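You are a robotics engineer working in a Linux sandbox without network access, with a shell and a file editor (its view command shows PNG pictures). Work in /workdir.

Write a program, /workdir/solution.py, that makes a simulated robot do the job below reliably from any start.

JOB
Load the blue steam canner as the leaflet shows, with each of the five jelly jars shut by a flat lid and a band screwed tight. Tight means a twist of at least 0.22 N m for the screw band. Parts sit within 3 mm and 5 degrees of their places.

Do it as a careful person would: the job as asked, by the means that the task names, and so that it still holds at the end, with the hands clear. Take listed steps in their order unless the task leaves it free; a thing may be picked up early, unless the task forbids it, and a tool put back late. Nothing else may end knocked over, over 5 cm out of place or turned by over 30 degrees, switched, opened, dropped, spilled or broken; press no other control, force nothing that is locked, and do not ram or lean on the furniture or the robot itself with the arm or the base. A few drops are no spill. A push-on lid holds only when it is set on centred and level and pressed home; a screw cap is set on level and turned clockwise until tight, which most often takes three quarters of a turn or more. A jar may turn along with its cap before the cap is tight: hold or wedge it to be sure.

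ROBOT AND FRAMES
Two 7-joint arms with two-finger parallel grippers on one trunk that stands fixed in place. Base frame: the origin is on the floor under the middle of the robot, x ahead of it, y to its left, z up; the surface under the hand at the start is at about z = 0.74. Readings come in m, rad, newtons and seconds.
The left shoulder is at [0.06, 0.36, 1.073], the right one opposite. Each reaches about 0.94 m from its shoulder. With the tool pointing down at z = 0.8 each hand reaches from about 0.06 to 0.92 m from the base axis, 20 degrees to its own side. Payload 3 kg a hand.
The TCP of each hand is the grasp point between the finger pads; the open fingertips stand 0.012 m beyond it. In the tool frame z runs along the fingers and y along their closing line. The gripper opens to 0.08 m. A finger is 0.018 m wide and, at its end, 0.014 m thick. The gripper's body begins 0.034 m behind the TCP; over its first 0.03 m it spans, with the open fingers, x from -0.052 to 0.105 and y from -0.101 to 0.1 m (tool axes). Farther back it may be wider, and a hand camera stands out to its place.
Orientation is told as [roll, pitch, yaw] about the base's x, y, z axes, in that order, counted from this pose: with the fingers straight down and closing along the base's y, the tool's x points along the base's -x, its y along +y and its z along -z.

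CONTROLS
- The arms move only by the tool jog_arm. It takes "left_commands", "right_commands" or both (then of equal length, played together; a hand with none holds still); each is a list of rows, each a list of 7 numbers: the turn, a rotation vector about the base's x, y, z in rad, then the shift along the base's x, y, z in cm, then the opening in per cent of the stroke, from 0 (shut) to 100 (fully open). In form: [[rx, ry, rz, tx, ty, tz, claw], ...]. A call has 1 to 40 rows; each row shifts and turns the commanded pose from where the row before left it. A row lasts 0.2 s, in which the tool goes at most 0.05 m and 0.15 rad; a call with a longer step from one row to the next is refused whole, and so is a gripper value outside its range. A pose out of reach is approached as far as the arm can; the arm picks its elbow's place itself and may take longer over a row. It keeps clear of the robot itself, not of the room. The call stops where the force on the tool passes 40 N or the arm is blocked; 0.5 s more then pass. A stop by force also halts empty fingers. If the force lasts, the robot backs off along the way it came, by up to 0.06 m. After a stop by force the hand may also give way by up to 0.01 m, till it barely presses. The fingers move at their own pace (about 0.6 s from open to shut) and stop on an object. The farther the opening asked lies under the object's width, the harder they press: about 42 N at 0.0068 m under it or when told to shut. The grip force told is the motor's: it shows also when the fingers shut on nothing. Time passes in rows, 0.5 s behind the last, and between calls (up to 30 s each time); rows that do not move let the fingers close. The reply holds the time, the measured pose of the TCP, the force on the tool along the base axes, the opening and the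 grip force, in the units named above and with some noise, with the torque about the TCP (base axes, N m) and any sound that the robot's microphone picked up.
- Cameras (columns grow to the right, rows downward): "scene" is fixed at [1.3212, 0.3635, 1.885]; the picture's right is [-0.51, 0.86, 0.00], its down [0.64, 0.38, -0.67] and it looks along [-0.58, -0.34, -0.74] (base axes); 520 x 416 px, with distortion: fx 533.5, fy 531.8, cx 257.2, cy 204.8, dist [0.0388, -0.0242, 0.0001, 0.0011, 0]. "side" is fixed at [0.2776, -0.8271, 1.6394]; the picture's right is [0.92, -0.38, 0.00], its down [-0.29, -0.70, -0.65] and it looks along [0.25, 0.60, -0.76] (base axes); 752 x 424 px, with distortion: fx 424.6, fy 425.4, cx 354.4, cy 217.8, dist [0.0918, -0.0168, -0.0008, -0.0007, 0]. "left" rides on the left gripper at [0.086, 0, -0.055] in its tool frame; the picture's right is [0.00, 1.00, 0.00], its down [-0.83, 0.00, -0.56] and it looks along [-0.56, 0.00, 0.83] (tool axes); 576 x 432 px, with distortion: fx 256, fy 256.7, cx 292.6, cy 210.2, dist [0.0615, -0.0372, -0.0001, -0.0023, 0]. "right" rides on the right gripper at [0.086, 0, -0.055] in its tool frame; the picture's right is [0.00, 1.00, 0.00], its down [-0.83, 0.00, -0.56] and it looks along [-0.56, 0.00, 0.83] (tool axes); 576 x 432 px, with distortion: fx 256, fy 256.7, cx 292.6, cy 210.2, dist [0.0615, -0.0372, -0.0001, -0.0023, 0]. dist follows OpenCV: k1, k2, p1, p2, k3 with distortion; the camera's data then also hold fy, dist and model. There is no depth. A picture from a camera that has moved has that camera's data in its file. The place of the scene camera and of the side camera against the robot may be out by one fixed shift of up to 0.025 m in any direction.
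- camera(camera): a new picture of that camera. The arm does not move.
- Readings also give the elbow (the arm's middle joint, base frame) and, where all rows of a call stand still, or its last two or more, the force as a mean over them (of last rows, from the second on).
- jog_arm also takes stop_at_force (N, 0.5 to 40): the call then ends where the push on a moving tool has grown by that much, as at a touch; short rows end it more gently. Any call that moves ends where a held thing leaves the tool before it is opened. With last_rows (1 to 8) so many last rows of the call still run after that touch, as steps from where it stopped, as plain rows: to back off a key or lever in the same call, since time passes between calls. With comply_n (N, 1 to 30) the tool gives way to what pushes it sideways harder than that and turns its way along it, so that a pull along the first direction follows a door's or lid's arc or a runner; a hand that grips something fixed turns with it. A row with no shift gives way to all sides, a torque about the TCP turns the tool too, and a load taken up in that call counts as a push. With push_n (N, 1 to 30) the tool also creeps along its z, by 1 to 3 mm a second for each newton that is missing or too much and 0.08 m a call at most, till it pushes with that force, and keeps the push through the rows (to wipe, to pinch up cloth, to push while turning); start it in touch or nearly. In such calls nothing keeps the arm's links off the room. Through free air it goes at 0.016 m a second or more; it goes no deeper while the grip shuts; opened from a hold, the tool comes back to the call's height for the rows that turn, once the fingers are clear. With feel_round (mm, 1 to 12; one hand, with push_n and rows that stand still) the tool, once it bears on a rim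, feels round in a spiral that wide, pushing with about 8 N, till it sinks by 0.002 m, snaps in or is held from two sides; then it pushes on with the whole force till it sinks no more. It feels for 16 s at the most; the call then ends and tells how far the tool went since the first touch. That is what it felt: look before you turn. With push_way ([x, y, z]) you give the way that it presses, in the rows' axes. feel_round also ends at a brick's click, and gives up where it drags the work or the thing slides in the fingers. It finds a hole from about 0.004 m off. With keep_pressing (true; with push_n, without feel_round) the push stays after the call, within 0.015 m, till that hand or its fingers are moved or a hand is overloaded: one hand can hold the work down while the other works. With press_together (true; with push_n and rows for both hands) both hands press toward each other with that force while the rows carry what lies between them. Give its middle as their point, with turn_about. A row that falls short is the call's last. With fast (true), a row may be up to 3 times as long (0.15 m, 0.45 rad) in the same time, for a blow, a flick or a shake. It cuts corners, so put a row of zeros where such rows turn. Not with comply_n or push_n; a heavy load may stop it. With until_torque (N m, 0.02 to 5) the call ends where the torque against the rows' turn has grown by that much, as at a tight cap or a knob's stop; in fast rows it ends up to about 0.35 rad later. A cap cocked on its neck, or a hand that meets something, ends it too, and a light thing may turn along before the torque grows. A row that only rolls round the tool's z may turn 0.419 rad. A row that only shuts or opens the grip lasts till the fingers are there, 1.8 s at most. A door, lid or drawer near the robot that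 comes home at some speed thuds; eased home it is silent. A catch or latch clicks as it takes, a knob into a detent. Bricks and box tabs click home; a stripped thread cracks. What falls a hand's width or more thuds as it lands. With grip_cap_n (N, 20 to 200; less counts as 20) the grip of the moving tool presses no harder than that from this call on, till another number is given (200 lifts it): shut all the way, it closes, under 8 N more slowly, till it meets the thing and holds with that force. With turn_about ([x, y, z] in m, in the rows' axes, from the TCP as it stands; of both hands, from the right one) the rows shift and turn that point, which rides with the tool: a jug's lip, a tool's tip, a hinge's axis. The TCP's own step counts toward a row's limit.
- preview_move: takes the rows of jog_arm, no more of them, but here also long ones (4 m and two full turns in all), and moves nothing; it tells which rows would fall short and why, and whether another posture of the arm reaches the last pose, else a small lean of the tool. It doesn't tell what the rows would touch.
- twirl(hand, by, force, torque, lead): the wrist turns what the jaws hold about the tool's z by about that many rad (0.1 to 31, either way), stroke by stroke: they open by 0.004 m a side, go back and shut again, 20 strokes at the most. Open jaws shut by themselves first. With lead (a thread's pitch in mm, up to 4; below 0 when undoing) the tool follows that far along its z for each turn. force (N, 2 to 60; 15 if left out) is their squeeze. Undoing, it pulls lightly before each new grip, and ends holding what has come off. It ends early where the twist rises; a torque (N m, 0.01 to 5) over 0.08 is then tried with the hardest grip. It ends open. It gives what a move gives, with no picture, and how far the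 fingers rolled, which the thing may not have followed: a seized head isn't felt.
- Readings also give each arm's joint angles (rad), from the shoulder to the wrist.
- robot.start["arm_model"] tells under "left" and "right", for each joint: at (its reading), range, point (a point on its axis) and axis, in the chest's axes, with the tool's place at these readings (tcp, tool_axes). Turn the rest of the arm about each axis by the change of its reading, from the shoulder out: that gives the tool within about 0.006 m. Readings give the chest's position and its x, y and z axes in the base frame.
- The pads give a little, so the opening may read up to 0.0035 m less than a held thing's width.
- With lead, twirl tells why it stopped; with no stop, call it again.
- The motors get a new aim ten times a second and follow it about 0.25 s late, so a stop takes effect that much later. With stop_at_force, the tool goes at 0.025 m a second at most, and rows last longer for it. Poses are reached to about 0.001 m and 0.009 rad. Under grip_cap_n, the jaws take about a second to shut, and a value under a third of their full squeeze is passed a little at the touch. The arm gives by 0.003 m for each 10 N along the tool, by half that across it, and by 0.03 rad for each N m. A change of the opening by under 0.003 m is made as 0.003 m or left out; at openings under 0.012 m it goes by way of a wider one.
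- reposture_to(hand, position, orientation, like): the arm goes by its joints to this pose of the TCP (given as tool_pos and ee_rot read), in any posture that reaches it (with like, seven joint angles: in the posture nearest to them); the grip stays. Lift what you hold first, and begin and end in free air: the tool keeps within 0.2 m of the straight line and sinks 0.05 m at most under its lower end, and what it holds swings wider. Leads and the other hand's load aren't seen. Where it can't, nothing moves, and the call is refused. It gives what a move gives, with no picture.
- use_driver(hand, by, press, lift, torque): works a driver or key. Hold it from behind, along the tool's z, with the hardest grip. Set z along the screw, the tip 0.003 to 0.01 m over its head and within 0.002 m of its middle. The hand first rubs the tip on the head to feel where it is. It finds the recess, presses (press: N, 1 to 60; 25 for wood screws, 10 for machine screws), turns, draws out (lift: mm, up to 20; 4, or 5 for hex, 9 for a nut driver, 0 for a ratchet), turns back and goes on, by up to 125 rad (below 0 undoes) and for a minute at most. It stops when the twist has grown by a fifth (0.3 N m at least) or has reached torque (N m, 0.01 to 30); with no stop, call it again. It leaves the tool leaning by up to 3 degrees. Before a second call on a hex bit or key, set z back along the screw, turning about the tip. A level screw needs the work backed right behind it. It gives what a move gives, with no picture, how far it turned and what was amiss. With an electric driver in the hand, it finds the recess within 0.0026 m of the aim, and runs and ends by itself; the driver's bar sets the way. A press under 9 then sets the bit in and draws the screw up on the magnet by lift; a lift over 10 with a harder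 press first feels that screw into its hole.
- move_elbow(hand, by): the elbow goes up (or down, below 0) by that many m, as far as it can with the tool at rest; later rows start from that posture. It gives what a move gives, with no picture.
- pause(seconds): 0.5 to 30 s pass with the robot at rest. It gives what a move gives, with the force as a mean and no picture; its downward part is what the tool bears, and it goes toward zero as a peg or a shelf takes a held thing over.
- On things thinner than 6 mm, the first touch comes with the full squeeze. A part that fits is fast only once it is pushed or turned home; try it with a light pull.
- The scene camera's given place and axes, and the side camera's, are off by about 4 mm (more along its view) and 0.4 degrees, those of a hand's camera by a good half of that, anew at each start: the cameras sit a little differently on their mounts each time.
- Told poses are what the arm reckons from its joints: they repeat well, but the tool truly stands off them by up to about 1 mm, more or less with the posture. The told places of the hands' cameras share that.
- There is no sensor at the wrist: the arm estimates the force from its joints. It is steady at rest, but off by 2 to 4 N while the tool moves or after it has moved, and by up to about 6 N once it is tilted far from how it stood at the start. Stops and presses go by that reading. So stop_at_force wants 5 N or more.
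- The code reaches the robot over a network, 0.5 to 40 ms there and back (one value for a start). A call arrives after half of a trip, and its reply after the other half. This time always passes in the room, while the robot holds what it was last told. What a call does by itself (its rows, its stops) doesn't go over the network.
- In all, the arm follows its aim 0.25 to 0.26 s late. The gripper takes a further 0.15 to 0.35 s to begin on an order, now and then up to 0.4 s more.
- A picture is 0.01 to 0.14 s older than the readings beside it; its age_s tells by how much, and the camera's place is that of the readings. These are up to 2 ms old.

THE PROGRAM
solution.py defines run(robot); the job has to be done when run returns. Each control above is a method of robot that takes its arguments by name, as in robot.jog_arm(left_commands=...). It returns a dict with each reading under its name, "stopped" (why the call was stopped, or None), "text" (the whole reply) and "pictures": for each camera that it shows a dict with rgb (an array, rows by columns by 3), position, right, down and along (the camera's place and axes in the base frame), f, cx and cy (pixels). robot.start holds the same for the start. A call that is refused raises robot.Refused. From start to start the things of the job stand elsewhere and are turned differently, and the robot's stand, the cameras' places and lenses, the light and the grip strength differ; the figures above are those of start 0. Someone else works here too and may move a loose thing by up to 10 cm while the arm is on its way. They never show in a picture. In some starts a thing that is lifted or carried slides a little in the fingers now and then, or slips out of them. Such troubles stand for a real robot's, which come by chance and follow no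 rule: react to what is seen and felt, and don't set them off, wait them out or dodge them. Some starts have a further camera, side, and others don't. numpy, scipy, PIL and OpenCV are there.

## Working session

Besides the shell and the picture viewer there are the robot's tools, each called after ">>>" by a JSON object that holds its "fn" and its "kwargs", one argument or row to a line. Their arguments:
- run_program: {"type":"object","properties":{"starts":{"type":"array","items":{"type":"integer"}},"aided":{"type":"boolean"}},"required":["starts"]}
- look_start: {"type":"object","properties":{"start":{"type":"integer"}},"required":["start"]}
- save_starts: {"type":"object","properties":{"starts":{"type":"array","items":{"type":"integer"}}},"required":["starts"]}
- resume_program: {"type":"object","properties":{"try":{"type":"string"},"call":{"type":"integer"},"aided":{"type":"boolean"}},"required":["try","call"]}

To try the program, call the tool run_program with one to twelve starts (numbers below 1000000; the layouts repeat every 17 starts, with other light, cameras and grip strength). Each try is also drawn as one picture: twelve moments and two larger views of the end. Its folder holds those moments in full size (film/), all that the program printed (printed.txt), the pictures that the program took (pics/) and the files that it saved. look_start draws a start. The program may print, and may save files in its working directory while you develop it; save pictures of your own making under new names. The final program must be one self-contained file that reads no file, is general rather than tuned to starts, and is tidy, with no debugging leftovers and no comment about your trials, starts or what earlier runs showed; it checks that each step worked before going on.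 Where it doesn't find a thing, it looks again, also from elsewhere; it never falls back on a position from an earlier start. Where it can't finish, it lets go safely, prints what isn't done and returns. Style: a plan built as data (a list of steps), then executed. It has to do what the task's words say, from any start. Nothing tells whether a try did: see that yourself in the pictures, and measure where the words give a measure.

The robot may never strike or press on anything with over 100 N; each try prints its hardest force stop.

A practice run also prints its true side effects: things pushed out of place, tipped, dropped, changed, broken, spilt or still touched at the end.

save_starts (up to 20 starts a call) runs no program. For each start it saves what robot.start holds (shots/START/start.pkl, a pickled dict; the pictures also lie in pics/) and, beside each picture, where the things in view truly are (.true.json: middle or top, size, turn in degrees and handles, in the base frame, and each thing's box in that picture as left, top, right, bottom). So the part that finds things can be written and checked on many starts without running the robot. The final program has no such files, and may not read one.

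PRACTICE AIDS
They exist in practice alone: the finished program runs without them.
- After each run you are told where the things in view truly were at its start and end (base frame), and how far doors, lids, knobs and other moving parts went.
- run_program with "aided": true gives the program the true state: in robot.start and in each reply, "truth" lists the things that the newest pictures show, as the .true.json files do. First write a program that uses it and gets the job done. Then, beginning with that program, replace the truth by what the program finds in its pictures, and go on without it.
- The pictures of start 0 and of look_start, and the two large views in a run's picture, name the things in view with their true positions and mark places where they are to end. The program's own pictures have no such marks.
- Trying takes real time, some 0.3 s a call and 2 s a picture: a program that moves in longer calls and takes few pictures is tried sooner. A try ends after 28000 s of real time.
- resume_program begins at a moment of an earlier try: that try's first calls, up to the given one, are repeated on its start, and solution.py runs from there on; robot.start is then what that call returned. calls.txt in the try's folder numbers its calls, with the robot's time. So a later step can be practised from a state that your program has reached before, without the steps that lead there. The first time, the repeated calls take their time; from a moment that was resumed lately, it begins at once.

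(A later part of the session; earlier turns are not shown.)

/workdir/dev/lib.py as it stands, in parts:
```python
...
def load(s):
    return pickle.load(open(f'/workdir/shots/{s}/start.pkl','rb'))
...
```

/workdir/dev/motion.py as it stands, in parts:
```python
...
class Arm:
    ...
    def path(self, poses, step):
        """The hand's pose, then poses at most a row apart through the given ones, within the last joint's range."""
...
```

View /workdir/v/ends062.png

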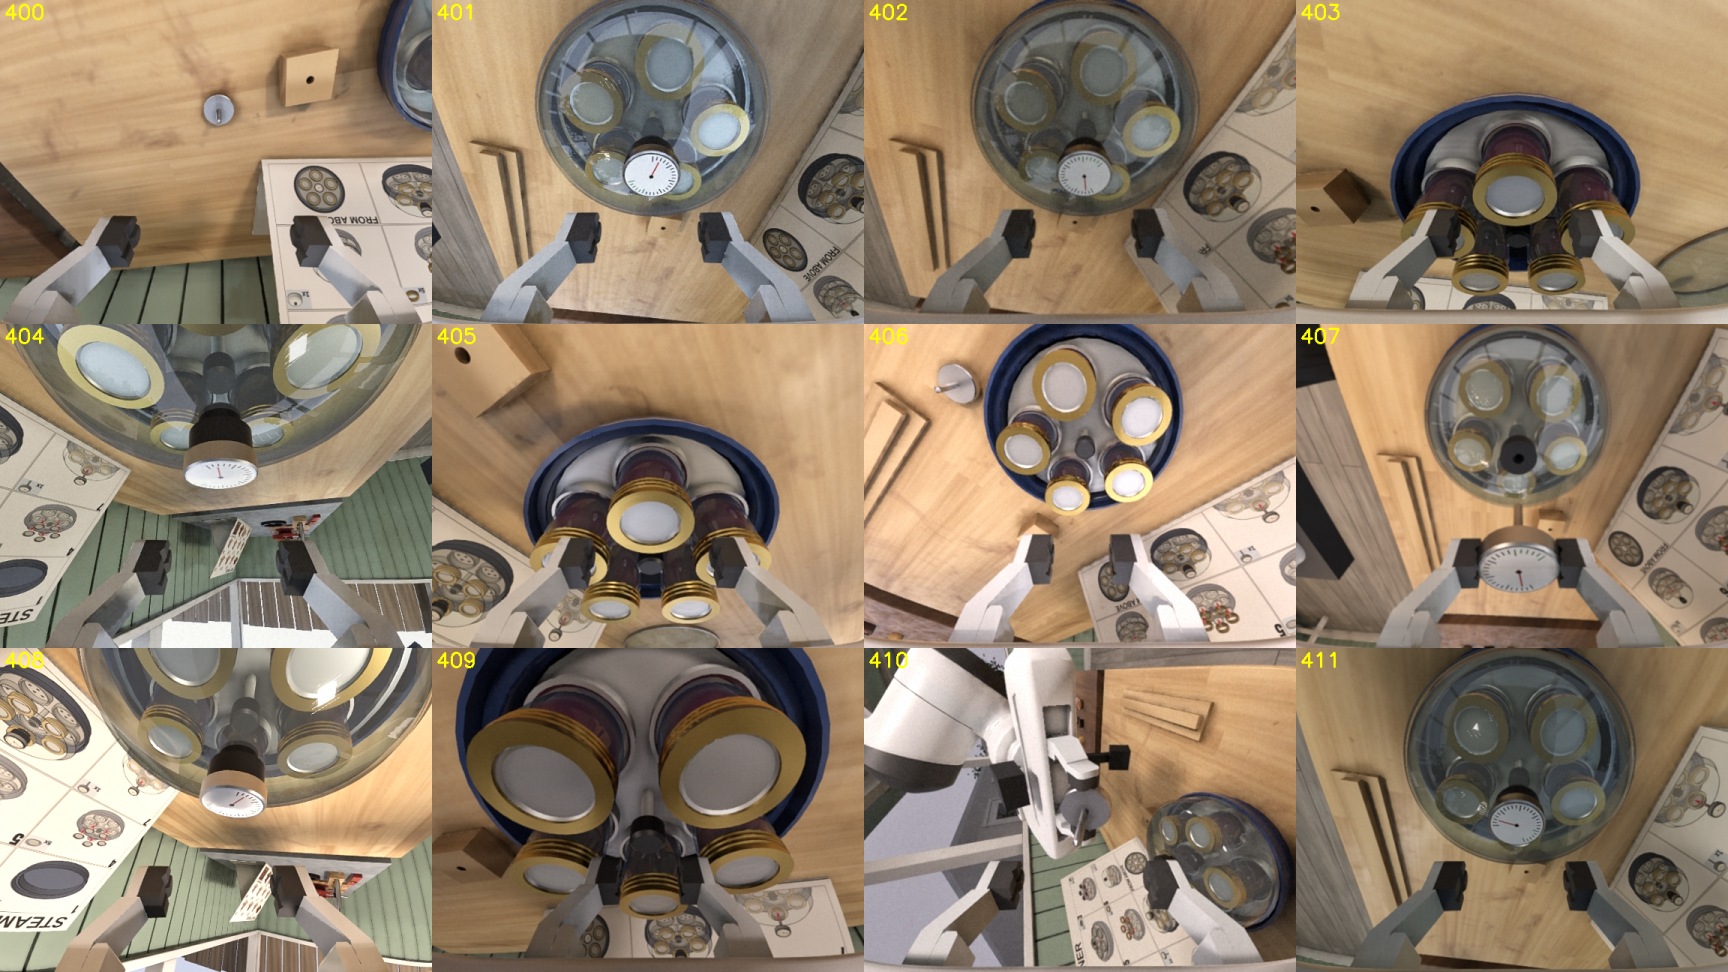

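View /workdir/runs/062_start409/film.png

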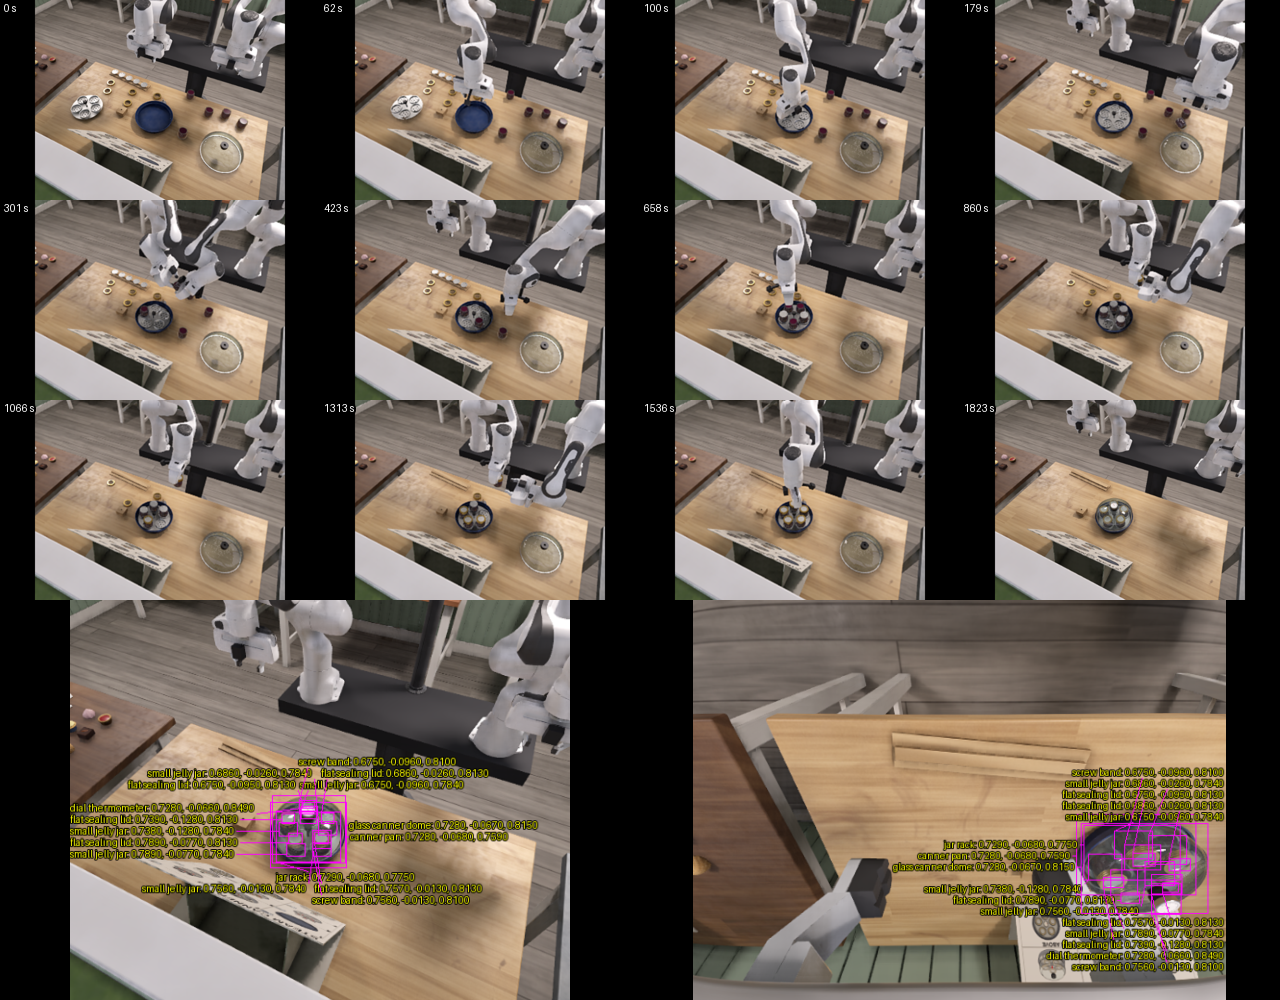

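>>> {"fn": "run_program", "kwargs": {
  "starts": [412,413,414,415,416,417,418,419,420,421,422,423]
}}

```text
start 412: the program ran to its end; ended at 1170 s after 547 calls; force stops 0; side effects: jc jar on the floor; picture: runs/063_start412/film.png
truly, at the start (base frame, m): canner pan middle [0.66, 0.01, 0.759], turned -90.0 degrees; jar rack middle [0.691, -0.326, 0.771], turned -88.0 degrees; small jelly jar middle [0.483, 0.482, 0.769], turned -124.0 degrees; flat sealing lid middle [0.446, -0.147, 0.76], turned -90.0 degrees; small jelly jar middle [0.536, 0.378, 0.769], turned -13.0 degrees; flat sealing lid middle [0.446, -0.21, 0.76], turned -90.0 degrees; small jelly jar middle [0.474, 0.263, 0.769], turned 25.0 degrees; flat sealing lid middle [0.445, -0.273, 0.76], turned -90.0 degrees; small jelly jar middle [0.483, 0.101, 0.769], turned -67.0 degrees; flat sealing lid middle [0.445, -0.336, 0.76], turned -90.0 degrees; small jelly jar middle [0.613, 0.192, 0.769], turned 129.0 degrees; flat sealing lid middle [0.444, -0.399, 0.76], turned -90.0 degrees; glass canner dome middle [0.735, 0.387, 0.787], turned -65.0 degrees; dial thermometer middle [0.454, 0.021, 0.752], turned 163.0 degrees; screw band middle [0.48, -0.066, 0.746], turned -96.0 degrees; screw band middle [0.526, -0.212, 0.746], turned -93.0 degrees
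truly, at the end (base frame, m): canner pan middle [0.659, 0.014, 0.759], turned -90.0 degrees; jar rack middle [0.659, 0.017, 0.775], turned -56.0 degrees; small jelly jar middle [-1.486, 1.897, 0.026], turned 25.0 degrees; flat sealing lid middle [0.446, -0.147, 0.76], turned -90.0 degrees; small jelly jar middle [0.719, 0.015, 0.784], turned -29.0 degrees; flat sealing lid middle [0.446, -0.21, 0.76], turned -90.0 degrees; small jelly jar middle [0.68, 0.072, 0.784], turned 12.0 degrees; flat sealing lid middle [0.445, -0.273, 0.76], turned -90.0 degrees; small jelly jar middle [0.675, -0.041, 0.784], turned -56.0 degrees; flat sealing lid middle [0.445, -0.336, 0.76], turned -90.0 degrees; small jelly jar middle [0.61, -0.018, 0.784], turned 166.0 degrees; flat sealing lid middle [0.444, -0.399, 0.76], turned -90.0 degrees; glass canner dome middle [0.735, 0.387, 0.787], turned -65.0 degrees; dial thermometer middle [0.454, 0.021, 0.752], turned 163.0 degrees; screw band middle [0.48, -0.066, 0.746], turned -96.0 degrees; screw band middle [0.526, -0.212, 0.746], turned -93.0 degrees
jar 3 into the rack: the left arm was stopped in row 9 (left hand): the held thing left the tool; the commanded pose is now the measured one
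jar 5 into the rack: the left hand has no room or reach there
jar 5 into the rack: the left hand has no room or reach there
jar 5 into the rack: the left hand has no room or reach there
jar 5 into the rack: the left hand has no room or reach there
jar 5 into the rack: the left hand has no room or reach there
jar 5 into the rack: the right hand has no room or reach there
jar 5 into the rack: the left hand has no room or reach there
jar 5 into the rack: the left hand has no room or reach there
jar 5 into the rack: the left hand has no room or reach there
jar 5 into the rack: the jar isn't properly between the fingers
jar 5 into the rack: the left hand has no room or reach there
jar 5 into the rack: the left hand has no room or reach there
Not done: jar 5 into the rack, lid 1 on its jar, lid 2 on its jar, lid 3 on its jar, lid 4 on its jar, lid 5 on its jar, band 1 on its jar, band 1 screwed down, band 1 tight, band 2 on its jar, band 2 screwed down, band 2 tight, band 3 on its jar, band 3 screwed down, band 3 tight, band 4 on its jar, band 4 screwed down, band 4 tight, band 5 on its jar, band 5 screwed down, band 5 tight, rack in the pan's middle, dome on the pan, thermometer into the dome.

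start 413: the program ran to its end; ended at 1706 s after 967 calls; force stops 0; side effects: none; picture: runs/063_start413/film.png
truly, at the start (base frame, m): canner pan middle [0.76, -0.04, 0.759], turned -90.0 degrees; jar rack middle [0.781, -0.363, 0.771], turned -91.0 degrees; small jelly jar middle [0.603, 0.401, 0.769], turned 143.0 degrees; flat sealing lid middle [0.561, -0.147, 0.76], turned -89.0 degrees; small jelly jar middle [0.587, 0.291, 0.769], turned 118.0 degrees; flat sealing lid middle [0.562, -0.21, 0.76], turned -89.0 degrees; small jelly jar middle [0.644, 0.142, 0.769], turned -40.0 degrees; flat sealing lid middle [0.563, -0.273, 0.76], turned -89.0 degrees; small jelly jar middle [0.594, 0.023, 0.769], turned 96.0 degrees; flat sealing lid middle [0.565, -0.336, 0.76], turned -89.0 degrees; small jelly jar middle [0.784, 0.157, 0.769], turned 162.0 degrees; flat sealing lid middle [0.566, -0.399, 0.76], turned -89.0 degrees; glass canner dome middle [0.826, 0.329, 0.787], turned 82.0 degrees; dial thermometer middle [0.898, -0.253, 0.763], turned 107.0 degrees; screw band middle [0.648, -0.189, 0.746], turned -83.0 degrees; screw band middle [0.645, -0.26, 0.746], turned -90.0 degrees
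truly, at the end (base frame, m): canner pan middle [0.76, -0.04, 0.759], turned -90.0 degrees; jar rack middle [0.761, -0.04, 0.775], turned -165.0 degrees; small jelly jar middle [0.811, -0.007, 0.784], turned 56.0 degrees; flat sealing lid middle [0.745, 0.019, 0.813], turned -103.0 degrees; small jelly jar middle [0.738, -0.096, 0.784], turned -23.0 degrees; flat sealing lid middle [0.701, -0.038, 0.813], turned -162.0 degrees; small jelly jar middle [0.808, -0.078, 0.784], turned 134.0 degrees; flat sealing lid middle [0.811, -0.008, 0.813], turned 44.0 degrees; small jelly jar middle [0.745, 0.019, 0.784], turned -109.0 degrees; flat sealing lid middle [0.807, -0.078, 0.813], turned -123.0 degrees; small jelly jar middle [0.701, -0.037, 0.784], turned 55.0 degrees; flat sealing lid middle [0.738, -0.096, 0.813], turned 135.0 degrees; glass canner dome middle [0.76, -0.041, 0.815], turned 100.0 degrees; dial thermometer middle [0.76, -0.041, 0.849], turned 119.0 degrees; screw band middle [0.745, 0.019, 0.81], turned -63.0 degrees; screw band middle [0.738, -0.096, 0.81], turned 6.0 degrees
The canner is loaded.

start 414: the program ran to its end; ended at 2249 s after 1058 calls; force stops 0; side effects: none; picture: runs/063_start414/film.png
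truly, at the start (base frame, m): canner pan middle [0.81, -0.09, 0.759], turned -90.0 degrees; jar rack middle [0.859, -0.407, 0.771], turned -90.0 degrees; small jelly jar middle [0.656, 0.282, 0.769], turned 85.0 degrees; flat sealing lid middle [0.609, -0.244, 0.76], turned -89.0 degrees; small jelly jar middle [0.561, 0.099, 0.769], turned -2.0 degrees; flat sealing lid middle [0.61, -0.307, 0.76], turned -89.0 degrees; small jelly jar middle [0.655, 0.118, 0.769], turned 115.0 degrees; flat sealing lid middle [0.61, -0.37, 0.76], turned -89.0 degrees; small jelly jar middle [0.617, -0.043, 0.769], turned -10.0 degrees; flat sealing lid middle [0.611, -0.433, 0.76], turned -89.0 degrees; small jelly jar middle [0.843, 0.1, 0.769], turned 150.0 degrees; flat sealing lid middle [0.612, -0.496, 0.76], turned -89.0 degrees; glass canner dome middle [0.876, 0.301, 0.787], turned 23.0 degrees; dial thermometer middle [0.92, -0.306, 0.768], turned 61.0 degrees; screw band middle [0.636, -0.14, 0.746], turned -109.0 degrees; screw band middle [0.7, -0.281, 0.746], turned -110.0 degrees
truly, at the end (base frame, m): canner pan middle [0.81, -0.089, 0.759], turned -90.0 degrees; jar rack middle [0.811, -0.089, 0.775], turned -1.0 degrees; small jelly jar middle [0.777, -0.038, 0.784], turned -94.0 degrees; flat sealing lid middle [0.611, -0.09, 0.742], turned 39.0 degrees; small jelly jar middle [0.753, -0.105, 0.784], turned -96.0 degrees; flat sealing lid middle [0.81, -0.149, 0.813], turned 139.0 degrees; small jelly jar middle [0.848, -0.041, 0.784], turned 70.0 degrees; flat sealing lid middle [0.848, -0.041, 0.813], turned 48.0 degrees; small jelly jar middle [0.81, -0.149, 0.784], turned -160.0 degrees; flat sealing lid middle [0.753, -0.105, 0.813], turned -62.0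 degrees; small jelly jar middle [0.867, -0.109, 0.784], turned -36.0 degrees; flat sealing lid middle [0.867, -0.108, 0.813], turned -18.0 degrees; glass canner dome middle [0.876, 0.301, 0.787], turned 23.0 degrees; dial thermometer middle [0.916, -0.308, 0.763], turned 49.0 degrees; screw band middle [0.636, -0.141, 0.746], turned -109.0 degrees; screw band middle [0.7, -0.281, 0.746], turned -110.0 degrees
jar 1 into the rack: the jar isn't where it was
lid 2 on its jar: the lid has moved
lid 2 on its jar: the right arm was stopped in row 15 (right hand): the held thing left the tool; the commanded pose is now the measured one
lid 3 on its jar: the jars in the rack aren't clear
lid 3 on its jar: the lid isn't where it was
lid 4 on its jar: the right hand has no room or reach there
lid 4 on its jar: the right hand has no room or reach there
lid 4 on its jar: the right hand has no room or reach there
lid 4 on its jar: the lid isn't where it was
lid 5 on its jar: the right hand has no room or reach there
lid 5 on its jar: the right hand has no room or reach there
lid 5 on its jar: the right hand has no room or reach there
lid 5 on its jar: the right hand has no room or reach there
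lid 5 on its jar: the right hand has no room or reach there
lid 5 on its jar: the right hand has no room or reach there
lid 5 on its jar: the right hand has no room or reach there
lid 5 on its jar: the right hand has no room or reach there
lid 5 on its jar: the right hand has no room or reach there
lid 5 on its jar: the right hand has no room or reach there
lid 5 on its jar: the right hand has no room or reach there
lid 5 on its jar: the right hand has no room or reach there
Not done: lid 5 on its jar, band 1 on its jar, band 1 screwed down, band 1 tight, band 2 on its jar, band 2 screwed down, band 2 tight, band 3 on its jar, band 3 screwed down, band 3 tight, band 4 on its jar, band 4 screwed down, band 4 tight, band 5 on its jar, band 5 screwed down, band 5 tight, rack in the pan's middle, dome on the pan, thermometer into the dome.

start 415: the program ran to its end; ended at 1512 s after 916 calls; force stops 0; side effects: none; picture: runs/063_start415/film.png
truly, at the start (base frame, m): canner pan middle [0.658, 0.021, 0.759], turned -93.0 degrees; jar rack middle [0.709, -0.357, 0.771], turned -82.0 degrees; small jelly jar middle [0.487, 0.479, 0.769], turned 40.0 degrees; flat sealing lid middle [0.471, -0.117, 0.76], turned -93.0 degrees; small jelly jar middle [0.508, 0.388, 0.769], turned -94.0 degrees; flat sealing lid middle [0.468, -0.18, 0.76], turned -93.0 degrees; small jelly jar middle [0.485, 0.269, 0.769], turned -158.0 degrees; flat sealing lid middle [0.465, -0.243, 0.76], turned -93.0 degrees; small jelly jar middle [0.472, 0.077, 0.769], turned -87.0 degrees; flat sealing lid middle [0.462, -0.306, 0.76], turned -93.0 degrees; small jelly jar middle [0.598, 0.192, 0.769], turned -2.0 degrees; flat sealing lid middle [0.459, -0.369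, 0.76], turned -93.0 degrees; glass canner dome middle [0.837, 0.324, 0.787], turned 173.0 degrees; dial thermometer middle [0.779, -0.264, 0.763], turned 82.0 degrees; screw band middle [0.545, -0.13, 0.746], turned -90.0 degrees; screw band middle [0.545, -0.21, 0.746], turned -90.0 degrees
truly, at the end (base frame, m): canner pan middle [0.658, 0.021, 0.759], turned -93.0 degrees; jar rack middle [0.657, 0.021, 0.775], turned -52.0 degrees; small jelly jar middle [0.677, -0.036, 0.784], turned -57.0 degrees; flat sealing lid middle [0.673, 0.08, 0.813], turned -120.0 degrees; small jelly jar middle [0.716, 0.024, 0.784], turned -129.0 degrees; flat sealing lid middle [0.609, -0.017, 0.813], turned 134.0 degrees; small jelly jar middle [0.606, 0.055, 0.784], turned 156.0 degrees; flat sealing lid middle [0.606, 0.054, 0.813], turned -104.0 degrees; small jelly jar middle [0.673, 0.08, 0.784], turned -118.0 degrees; flat sealing lid middle [0.678, -0.036, 0.813], turned -116.0 degrees; small jelly jar middle [0.609, -0.017, 0.784], turned -37.0 degrees; flat sealing lid middle [0.716, 0.024, 0.813], turned -110.0 degrees; glass canner dome middle [0.658, 0.022, 0.815], turned 113.0 degrees; dial thermometer middle [0.658, 0.022, 0.849], turned -142.0 degrees; screw band middle [0.609, -0.017, 0.81], turned -72.0 degrees; screw band middle [0.606, 0.055, 0.81], turned -81.0 degrees
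The canner is loaded.

start 416: the program ran to its end; ended at 1585 s after 916 calls; force stops 0; side effects: none; picture: runs/063_start416/film.png
truly, at the start (base frame, m): canner pan middle [0.71, -0.09, 0.759], turned -90.0 degrees; jar rack middle [0.758, -0.427, 0.771], turned -90.0 degrees; small jelly jar middle [0.551, 0.333, 0.769], turned 127.0 degrees; flat sealing lid middle [0.515, -0.247, 0.76], turned -92.0 degrees; small jelly jar middle [0.528, 0.246, 0.769], turned -71.0 degrees; flat sealing lid middle [0.514, -0.31, 0.76], turned -92.0 degrees; small jelly jar middle [0.554, 0.158, 0.769], turned 36.0 degrees; flat sealing lid middle [0.512, -0.372, 0.76], turned -92.0 degrees; small jelly jar middle [0.501, -0.027, 0.769], turned -81.0 degrees; flat sealing lid middle [0.51, -0.435, 0.76], turned -92.0 degrees; small jelly jar middle [0.721, 0.073, 0.769], turned 145.0 degrees; flat sealing lid middle [0.509, -0.498, 0.76], turned -92.0 degrees; glass canner dome middle [0.806, 0.285, 0.787], turned 150.0 degrees; dial thermometer middle [0.848, -0.283, 0.763], turned 148.0 degrees; screw band middle [0.595, -0.23, 0.746], turned -90.0 degrees; screw band middle [0.592, -0.306, 0.746], turned -87.0 degrees
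truly, at the end (base frame, m): canner pan middle [0.71, -0.09, 0.759], turned -90.0 degrees; jar rack middle [0.71, -0.09, 0.775], turned -37.0 degrees; small jelly jar middle [0.745, -0.139, 0.784], turned -77.0 degrees; flat sealing lid middle [0.711, -0.029, 0.813], turned -106.0 degrees; small jelly jar middle [0.712, -0.03, 0.784], turned -57.0 degrees; flat sealing lid middle [0.674, -0.137, 0.813], turned -151.0 degrees; small jelly jar middle [0.674, -0.138, 0.784], turned 88.0 degrees; flat sealing lid middle [0.652, -0.07, 0.813], turned 30.0 degrees; small jelly jar middle [0.652, -0.07, 0.784], turned 122.0 degrees; flat sealing lid middle [0.745, -0.138, 0.813], turned 50.0 degrees; small jelly jar middle [0.768, -0.072, 0.784], turned -15.0 degrees; flat sealing lid middle [0.768, -0.073, 0.813], turned 119.0 degrees; glass canner dome middle [0.709, -0.089, 0.815], turned 132.0 degrees; dial thermometer middle [0.71, -0.089, 0.849], turned 9.0 degrees; screw band middle [0.745, -0.139, 0.81], turned 95.0 degrees; screw band middle [0.652, -0.07, 0.81], turned 101.0 degrees
The canner is loaded.

start 417: the program ran to its end; ended at 1694 s after 1029 calls; force stops 0; side effects: none; picture: runs/063_start417/film.png
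truly, at the start (base frame, m): canner pan middle [0.748, 0.064, 0.759], turned -93.0 degrees; jar rack middle [0.753, -0.354, 0.771], turned -173.0 degrees; small jelly jar middle [0.653, 0.488, 0.769], turned -62.0 degrees; flat sealing lid middle [0.504, -0.055, 0.76], turned -87.0 degrees; small jelly jar middle [0.669, 0.378, 0.769], turned -86.0 degrees; flat sealing lid middle [0.507, -0.118, 0.76], turned -87.0 degrees; small jelly jar middle [0.536, 0.387, 0.769], turned 24.0 degrees; flat sealing lid middle [0.509, -0.181, 0.76], turned -87.0 degrees; small jelly jar middle [0.511, 0.195, 0.769], turned -52.0 degrees; flat sealing lid middle [0.512, -0.244, 0.76], turned -87.0 degrees; small jelly jar middle [0.615, 0.238, 0.769], turned -88.0 degrees; flat sealing lid middle [0.515, -0.307, 0.76], turned -87.0 degrees; glass canner dome middle [0.852, 0.404, 0.787], turned 19.0 degrees; dial thermometer middle [0.793, -0.218, 0.763], turned 178.0 degrees; screw band middle [0.588, -0.058, 0.746], turned -89.0 degrees; screw band middle [0.594, -0.165, 0.746], turned -107.0 degrees
truly, at the end (base frame, m): canner pan middle [0.749, 0.065, 0.759], turned -93.0 degrees; jar rack middle [0.748, 0.065, 0.775], turned 168.0 degrees; small jelly jar middle [0.703, 0.025, 0.784], turned 105.0 degrees; flat sealing lid middle [0.703, 0.025, 0.813], turned 145.0 degrees; small jelly jar middle [0.696, 0.096, 0.784], turned -148.0 degrees; flat sealing lid middle [0.773, 0.011, 0.813], turned -147.0 degrees; small jelly jar middle [0.772, 0.011, 0.784], turned -82.0 degrees; flat sealing lid middle [0.761, 0.125, 0.813], turned 29.0 degrees; small jelly jar middle [0.807, 0.071, 0.784], turned 164.0 degrees; flat sealing lid middle [0.806, 0.071, 0.813], turned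 -37.0 degrees; small jelly jar middle [0.761, 0.125, 0.784], turned -163.0 degrees; flat sealing lid middle [0.696, 0.096, 0.813], turned 158.0 degrees; glass canner dome middle [0.748, 0.067, 0.815], turned -29.0 degrees; dial thermometer middle [0.748, 0.067, 0.849], turned 170.0 degrees; screw band middle [0.772, 0.011, 0.81], turned -29.0 degrees; screw band middle [0.807, 0.071, 0.81], turned 70.0 degrees
The canner is loaded.

start 418: the program ran to its end; ended at 1779 s after 967 calls; force stops 0; side effects: none; picture: runs/063_start418/film.png
truly, at the start (base frame, m): canner pan middle [0.613, -0.033, 0.759], turned -88.0 degrees; jar rack middle [0.72, -0.455, 0.771], turned -76.0 degrees; small jelly jar middle [0.46, 0.397, 0.769], turned -19.0 degrees; flat sealing lid middle [0.408, -0.162, 0.76], turned -93.0 degrees; small jelly jar middle [0.457, 0.314, 0.769], turned 116.0 degrees; flat sealing lid middle [0.405, -0.225, 0.76], turned -93.0 degrees; small jelly jar middle [0.468, 0.217, 0.769], turned -97.0 degrees; flat sealing lid middle [0.401, -0.288, 0.76], turned -93.0 degrees; small jelly jar middle [0.44, 0.023, 0.769], turned 175.0 degrees; flat sealing lid middle [0.398, -0.35, 0.76], turned -93.0 degrees; small jelly jar middle [0.631, 0.136, 0.769], turned -73.0 degrees; flat sealing lid middle [0.394, -0.413, 0.76], turned -93.0 degrees; glass canner dome middle [0.648, 0.323, 0.787], turned -106.0 degrees; dial thermometer middle [0.727, -0.341, 0.763], turned 88.0 degrees; screw band middle [0.497, -0.192, 0.746], turned -91.0 degrees; screw band middle [0.495, -0.26, 0.746], turned -90.0 degrees
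truly, at the end (base frame, m): canner pan middle [0.613, -0.033, 0.759], turned -88.0 degrees; jar rack middle [0.612, -0.03, 0.775], turned -34.0 degrees; small jelly jar middle [0.669, -0.01, 0.784], turned -149.0 degrees; flat sealing lid middle [0.668, -0.01, 0.813], turned 136.0 degrees; small jelly jar middle [0.553, -0.014, 0.784], turned 152.0 degrees; flat sealing lid middle [0.553, -0.014, 0.813], turned -22.0 degrees; small jelly jar middle [0.649, -0.078, 0.784], turned -22.0 degrees; flat sealing lid middle [0.579, -0.079, 0.813], turned -129.0 degrees; small jelly jar middle [0.579, -0.079, 0.784], turned 128.0 degrees; flat sealing lid middle [0.65, -0.078, 0.813], turned -86.0 degrees; small jelly jar middle [0.61, 0.031, 0.784], turned -174.0 degrees; flat sealing lid middle [0.61, 0.031, 0.813], turned -176.0 degrees; glass canner dome middle [0.648, 0.323, 0.787], turned -106.0 degrees; dial thermometer middle [0.727, -0.341, 0.763], turned 88.0 degrees; screw band middle [0.649, -0.078, 0.81], turned -14.0 degrees; screw band middle [0.61, 0.031, 0.81], turned -147.0 degrees
jar 1 into the rack: the jar isn't where it was
jar 2 into the rack: the left arm was stopped in row 5 (left hand): the held thing left the tool; the commanded pose is now the measured one
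band 2 tight: the right arm was stopped in row 5 (right hand): the held thing left the tool; the commanded pose is now the measured one
band 4 on its jar: the right arm was stopped in row 4 (right hand): the held thing left the tool; the commanded pose is now the measured one
band 4 screwed down: the band isn't where it was
band 4 screwed down: the band isn't where it was
band 4 screwed down: the band isn't where it was
band 4 screwed down: the band isn't where it was
band 4 screwed down: the band isn't where it was
band 4 screwed down: the band isn't where it was
band 4 screwed down: the band isn't where it was
band 4 screwed down: the band isn't where it was
band 4 screwed down: the band isn't where it was
band 4 screwed down: the band isn't where it was
band 4 screwed down: the band isn't where it was
band 4 screwed down: the band isn't where it was
Not done: band 4 screwed down, band 4 tight, band 5 on its jar, band 5 screwed down, band 5 tight, rack in the pan's middle, dome on the pan, thermometer into the dome.

start 419: the program ran to its end; ended at 1884 s after 1231 calls; force stops 0; side effects: none; picture: runs/063_start419/film.png
truly, at the start (base frame, m): canner pan middle [0.68, 0.057, 0.759], turned -87.0 degrees; jar rack middle [0.715, -0.284, 0.771], turned -86.0 degrees; small jelly jar middle [0.477, 0.345, 0.769], turned 76.0 degrees; flat sealing lid middle [0.473, -0.094, 0.76], turned -90.0 degrees; small jelly jar middle [0.578, 0.404, 0.769], turned -101.0 degrees; flat sealing lid middle [0.473, -0.157, 0.76], turned -90.0 degrees; small jelly jar middle [0.571, 0.332, 0.769], turned 1.0 degrees; flat sealing lid middle [0.473, -0.22, 0.76], turned -90.0 degrees; small jelly jar middle [0.491, 0.144, 0.769], turned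 -133.0 degrees; flat sealing lid middle [0.473, -0.283, 0.76], turned -90.0 degrees; small jelly jar middle [0.682, 0.244, 0.769], turned 86.0 degrees; flat sealing lid middle [0.473, -0.346, 0.76], turned -90.0 degrees; glass canner dome middle [0.788, 0.461, 0.787], turned 74.0 degrees; dial thermometer middle [0.754, -0.044, 0.763], turned -47.0 degrees; screw band middle [0.507, 0.053, 0.746], turned 176.0 degrees; screw band middle [0.548, -0.167, 0.746], turned -95.0 degrees
truly, at the end (base frame, m): canner pan middle [0.681, 0.057, 0.759], turned -87.0 degrees; jar rack middle [0.681, 0.057, 0.775], turned -108.0 degrees; small jelly jar middle [0.739, 0.076, 0.784], turned -43.0 degrees; flat sealing lid middle [0.645, 0.01, 0.813], turned -156.0 degrees; small jelly jar middle [0.682, 0.117, 0.784], turned 167.0 degrees; flat sealing lid middle [0.716, 0.01, 0.813], turned -97.0 degrees; small jelly jar middle [0.716, 0.009, 0.784], turned -46.0 degrees; flat sealing lid middle [0.623, 0.076, 0.813], turned 104.0 degrees; small jelly jar middle [0.645, 0.009, 0.784], turned 130.0 degrees; flat sealing lid middle [0.739, 0.077, 0.813], turned 8.0 degrees; small jelly jar middle [0.623, 0.077, 0.784], turned 15.0 degrees; flat sealing lid middle [0.682, 0.116, 0.813], turned -135.0 degrees; glass canner dome middle [0.681, 0.056, 0.815], turned 37.0 degrees; dial thermometer middle [0.681, 0.056, 0.849], turned 76.0 degrees; screw band middle [0.682, 0.117, 0.81], turned 160.0 degrees; screw band middle [0.716, 0.009, 0.81], turned -41.0 degrees
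thermometer into the dome: the right arm was stopped in row 6 (right hand): the held thing left the tool; the commanded pose is now the measured one
The canner is loaded.

start 420: the program ran to its end; ended at 1829 s after 1083 calls; force stops 0; side effects: none; picture: runs/063_start420/film.png
truly, at the start (base frame, m): canner pan middle [0.76, -0.14, 0.759], turned -90.0 degrees; jar rack middle [0.871, -0.561, 0.771], turned 162.0 degrees; small jelly jar middle [0.557, 0.311, 0.769], turned 179.0 degrees; flat sealing lid middle [0.543, -0.207, 0.76], turned -89.0 degrees; small jelly jar middle [0.573, 0.181, 0.769], turned -62.0 degrees; flat sealing lid middle [0.544, -0.27, 0.76], turned -89.0 degrees; small jelly jar middle [0.685, 0.014, 0.769], turned -88.0 degrees; flat sealing lid middle [0.546, -0.333, 0.76], turned -89.0 degrees; small jelly jar middle [0.564, -0.054, 0.769], turned -78.0 degrees; flat sealing lid middle [0.547, -0.396, 0.76], turned -89.0 degrees; small jelly jar middle [0.814, 0.013, 0.769], turned -176.0 degrees; flat sealing lid middle [0.548, -0.459, 0.76], turned -89.0 degrees; glass canner dome middle [0.814, 0.219, 0.787], turned -162.0 degrees; dial thermometer middle [0.742, -0.395, 0.763], turned 43.0 degrees; screw band middle [0.631, -0.289, 0.746], turned -95.0 degrees; screw band middle [0.645, -0.36, 0.746], turned -90.0 degrees
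truly, at the end (base frame, m): canner pan middle [0.76, -0.14, 0.759], turned -90.0 degrees; jar rack middle [0.761, -0.14, 0.775], turned 1.0 degrees; small jelly jar middle [0.818, -0.157, 0.784], turned 19.0 degrees; flat sealing lid middle [0.819, -0.157, 0.813], turned 153.0 degrees; small jelly jar middle [0.705, -0.159, 0.784], turned -86.0 degrees; flat sealing lid middle [0.726, -0.092, 0.813], turned -136.0 degrees; small jelly jar middle [0.796, -0.09, 0.784], turned 129.0 degrees; flat sealing lid middle [0.762, -0.202, 0.813], turned -119.0 degrees; small jelly jar middle [0.762, -0.201, 0.784], turned 69.0 degrees; flat sealing lid middle [0.706, -0.16, 0.813], turned 130.0 degrees; small jelly jar middle [0.726, -0.092, 0.784], turned 94.0 degrees; flat sealing lid middle [0.796, -0.09, 0.813], turned -67.0 degrees; glass canner dome middle [0.761, -0.14, 0.815], turned -141.0 degrees; dial thermometer middle [0.761, -0.141, 0.849], turned 143.0 degrees; screw band middle [0.796, -0.09, 0.81], turned -117.0 degrees; screw band middle [0.762, -0.201, 0.81], turned -36.0 degrees
jar 4 into the rack: the jar slipped out
band 4 tight: the right arm was stopped in row 5 (right hand): the held thing left the tool; the commanded pose is now the measured one
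The canner is loaded.

start 421: the program ran to its end; ended at 1828 s after 1026 calls; force stops 0; side effects: none; picture: runs/063_start421/film.png
truly, at the start (base frame, m): canner pan middle [0.591, -0.089, 0.759], turned -90.0 degrees; jar rack middle [0.699, -0.524, 0.771], turned 89.0 degrees; small jelly jar middle [0.422, 0.346, 0.769], turned 20.0 degrees; flat sealing lid middle [0.397, -0.224, 0.76], turned -86.0 degrees; small jelly jar middle [0.43, 0.237, 0.769], turned -150.0 degrees; flat sealing lid middle [0.402, -0.286, 0.76], turned -86.0 degrees; small jelly jar middle [0.402, 0.152, 0.769], turned -85.0 degrees; flat sealing lid middle [0.407, -0.349, 0.76], turned -86.0 degrees; small jelly jar middle [0.407, -0.073, 0.769], turned -86.0 degrees; flat sealing lid middle [0.411, -0.412, 0.76], turned -86.0 degrees; small jelly jar middle [0.631, 0.117, 0.769], turned -1.0 degrees; flat sealing lid middle [0.416, -0.475, 0.76], turned -86.0 degrees; glass canner dome middle [0.634, 0.315, 0.787], turned 161.0 degrees; dial thermometer middle [0.767, -0.163, 0.752], turned 3.0 degrees; screw band middle [0.495, -0.23, 0.746], turned -90.0 degrees; screw band middle [0.577, -0.346, 0.746], turned -120.0 degrees
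truly, at the end (base frame, m): canner pan middle [0.591, -0.089, 0.759], turned -90.0 degrees; jar rack middle [0.592, -0.089, 0.775], turned 130.0 degrees; small jelly jar middle [0.578, -0.148, 0.784], turned -65.0 degrees; flat sealing lid middle [0.639, -0.051, 0.813], turned 133.0 degrees; small jelly jar middle [0.533, -0.093, 0.784], turned -149.0 degrees; flat sealing lid middle [0.578, -0.147, 0.813], turned -124.0 degrees; small jelly jar middle [0.638, -0.051, 0.784], turned -155.0 degrees; flat sealing lid middle [0.534, -0.094, 0.813], turned 172.0 degrees; small jelly jar middle [0.644, -0.122, 0.784], turned 167.0 degrees; flat sealing lid middle [0.57, -0.032, 0.813], turned -122.0 degrees; small jelly jar middle [0.57, -0.033, 0.784], turned -58.0 degrees; flat sealing lid middle [0.644, -0.122, 0.813], turned 158.0 degrees; glass canner dome middle [0.592, -0.089, 0.815], turned 125.0 degrees; dial thermometer middle [0.591, -0.089, 0.849], turned 61.0 degrees; screw band middle [0.578, -0.148, 0.81], turned -70.0 degrees; screw band middle [0.644, -0.122, 0.81], turned 39.0 degrees
jar 3 into the rack: the left arm was stopped in row 4 (left hand): the held thing left the tool; the commanded pose is now the measured one
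jar 3 into the rack: the jar isn't where it was
band 2 on its jar: the band isn't where it was
thermometer into the dome: the thermometer lay too closely hemmed in and is moved
The canner is loaded.

start 422: the program ran to its end; ended at 1721 s after 1015 calls; force stops 0; side effects: none; picture: runs/063_start422/film.png
truly, at the start (base frame, m): canner pan middle [0.752, -0.041, 0.759], turned -94.0 degrees; jar rack middle [0.768, -0.485, 0.771], turned 62.0 degrees; small jelly jar middle [0.522, 0.449, 0.769], turned -102.0 degrees; flat sealing lid middle [0.508, -0.198, 0.76], turned -92.0 degrees; small jelly jar middle [0.645, 0.244, 0.769], turned -165.0 degrees; flat sealing lid middle [0.506, -0.261, 0.76], turned -92.0 degrees; small jelly jar middle [0.521, 0.215, 0.769], turned 76.0 degrees; flat sealing lid middle [0.503, -0.324, 0.76], turned -92.0 degrees; small jelly jar middle [0.54, 0.017, 0.769], turned 178.0 degrees; flat sealing lid middle [0.501, -0.387, 0.76], turned -92.0 degrees; small jelly jar middle [0.595, 0.13, 0.769], turned -104.0 degrees; flat sealing lid middle [0.499, -0.45, 0.76], turned -92.0 degrees; glass canner dome middle [0.907, 0.315, 0.787], turned -28.0 degrees; dial thermometer middle [0.891, -0.309, 0.763], turned 133.0 degrees; screw band middle [0.526, -0.113, 0.746], turned -65.0 degrees; screw band middle [0.592, -0.221, 0.746], turned 100.0 degrees
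truly, at the end (base frame, m): canner pan middle [0.753, -0.041, 0.759], turned -94.0 degrees; jar rack middle [0.753, -0.041, 0.775], turned 40.0 degrees; small jelly jar middle [0.695, -0.028, 0.784], turned -153.0 degrees; flat sealing lid middle [0.791, -0.087, 0.813], turned -38.0 degrees; small jelly jar middle [0.809, -0.019, 0.784], turned 65.0 degrees; flat sealing lid middle [0.809, -0.018, 0.813], turned -14.0 degrees; small jelly jar middle [0.748, 0.018, 0.784], turned -39.0 degrees; flat sealing lid middle [0.721, -0.093, 0.813], turned 155.0 degrees; small jelly jar middle [0.791, -0.087, 0.784], turned -53.0 degrees; flat sealing lid middle [0.695, -0.028, 0.813], turned 147.0 degrees; small jelly jar middle [0.72, -0.093, 0.784], turned 32.0 degrees; flat sealing lid middle [0.748, 0.018, 0.813], turned 3.0 degrees; glass canner dome middle [0.753, -0.041, 0.815], turned -100.0 degrees; dial thermometer middle [0.753, -0.041, 0.849], turned 62.0 degrees; screw band middle [0.72, -0.093, 0.81], turned 176.0 degrees; screw band middle [0.791, -0.087, 0.81], turned 84.0 degrees
rack into the pan: the right arm was stopped in row 4 (right hand): the held thing left the tool; the commanded pose is now the measured one
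The canner is loaded.

start 423: the program ran to its end; ended at 1500 s after 745 calls; force stops 0; side effects: none; picture: runs/063_start423/film.png
truly, at the start (base frame, m): canner pan middle [0.694, 0.02, 0.759], turned -90.0 degrees; jar rack middle [0.767, -0.353, 0.771], turned -94.0 degrees; small jelly jar middle [0.634, 0.388, 0.769], turned -103.0 degrees; flat sealing lid middle [0.521, -0.145, 0.76], turned -91.0 degrees; small jelly jar middle [0.533, 0.44, 0.769], turned -13.0 degrees; flat sealing lid middle [0.52, -0.208, 0.76], turned -91.0 degrees; small jelly jar middle [0.613, 0.298, 0.769], turned -24.0 degrees; flat sealing lid middle [0.518, -0.271, 0.76], turned -91.0 degrees; small jelly jar middle [0.51, 0.168, 0.769], turned -70.0 degrees; flat sealing lid middle [0.517, -0.334, 0.76], turned -91.0 degrees; small jelly jar middle [0.597, 0.207, 0.769], turned -158.0 degrees; flat sealing lid middle [0.515, -0.397, 0.76], turned -91.0 degrees; glass canner dome middle [0.872, 0.387, 0.787], turned -70.0 degrees; dial thermometer middle [0.56, -0.044, 0.763], turned 154.0 degrees; screw band middle [0.595, -0.13, 0.746], turned -90.0 degrees; screw band middle [0.595, -0.21, 0.746], turned -90.0 degrees
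truly, at the end (base frame, m): canner pan middle [0.694, 0.021, 0.759], turned -90.0 degrees; jar rack middle [0.692, 0.022, 0.775], turned -44.0 degrees; small jelly jar middle [0.72, -0.031, 0.784], turned -130.0 degrees; flat sealing lid middle [0.751, 0.032, 0.813], turned -179.0 degrees; small jelly jar middle [0.751, 0.032, 0.784], turned 25.0 degrees; flat sealing lid middle [0.704, 0.112, 0.788], turned -52.0 degrees; small jelly jar middle [0.638, 0.049, 0.784], turned 7.0 degrees; flat sealing lid middle [0.649, -0.021, 0.813], turned -131.0 degrees; small jelly jar middle [0.65, -0.02, 0.784], turned -14.0 degrees; flat sealing lid middle [0.72, -0.031, 0.813], turned -65.0 degrees; small jelly jar middle [0.701, 0.081, 0.784], turned -175.0 degrees; flat sealing lid middle [0.639, 0.049, 0.813], turned -22.0 degrees; glass canner dome middle [0.872, 0.387, 0.787], turned -70.0 degrees; dial thermometer middle [0.56, -0.044, 0.763], turned 154.0 degrees; screw band middle [0.595, -0.13, 0.746], turned -90.0 degrees; screw band middle [0.595, -0.21, 0.746], turned -90.0 degrees
jar 4 into the rack: the jar doesn't go into its place
lid 5 on its jar: the lid isn't where it was
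lid 5 on its jar: the right hand has no room or reach there
lid 5 on its jar: the lid isn't where it was
lid 5 on its jar: the right hand has no room or reach there
lid 5 on its jar: the lid isn't where it was
lid 5 on its jar: the right hand has no room or reach there
lid 5 on its jar: the right hand has no room or reach there
lid 5 on its jar: the right hand has no room or reach there
lid 5 on its jar: the lid isn't where it was
lid 5 on its jar: the right hand has no room or reach there
lid 5 on its jar: the right hand has no room or reach there
lid 5 on its jar: the right hand has no room or reach there
Not done: lid 5 on its jar, band 1 on its jar, band 1 screwed down, band 1 tight, band 2 on its jar, band 2 screwed down, band 2 tight, band 3 on its jar, band 3 screwed down, band 3 tight, band 4 on its jar, band 4 screwed down, band 4 tight, band 5 on its jar, band 5 screwed down, band 5 tight, rack in the pan's middle, dome on the pan, thermometer into the dome.
```

```bash
cd /workdir; cat > dev/ends.py <<'E'
import cv2,glob,numpy as np,sys,os,json
ims=[]
for d in sorted(sum((glob.glob(f'/workdir/runs/{r}_start*') for r in sys.argv[1:]),[])):
    fs=sorted(glob.glob(d+'/pics/*.png'),key=lambda f:int(os.path.basename(f).split('_')[0]))
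    def gold(f):
        a=cv2.imread(f).astype(int); b,g,r=a[...,0],a[...,1],a[...,2]; return ((b>r+12)).mean()
    near=[f for f in fs[-32:] if 0.97<json.load(open(f[:-3]+'json'))['position'][2]<1.02 and json.load(open(f[:-3]+'json'))['along'][2]<-.7]
    f=near[0] if near else fs[-1]
    for f in (f,):
        im=cv2.imread(f)[20:360,90:490].copy(); cv2.putText(im,d[-3:],(5,25),0,.9,(0,255,255),2); ims.append(cv2.resize(im,None,fx=.7,fy=.7,interpolation=cv2.INTER_AREA))
while len(ims)%6: ims.append(ims[0]*0)
cv2.imwrite('/workdir/v/ends.png',np.vstack([np.hstack(ims[i:i+6]) for i in range(0,len(ims),6)]))
E
python3 dev/ends.py 062 063
```

```text
(no output)
```

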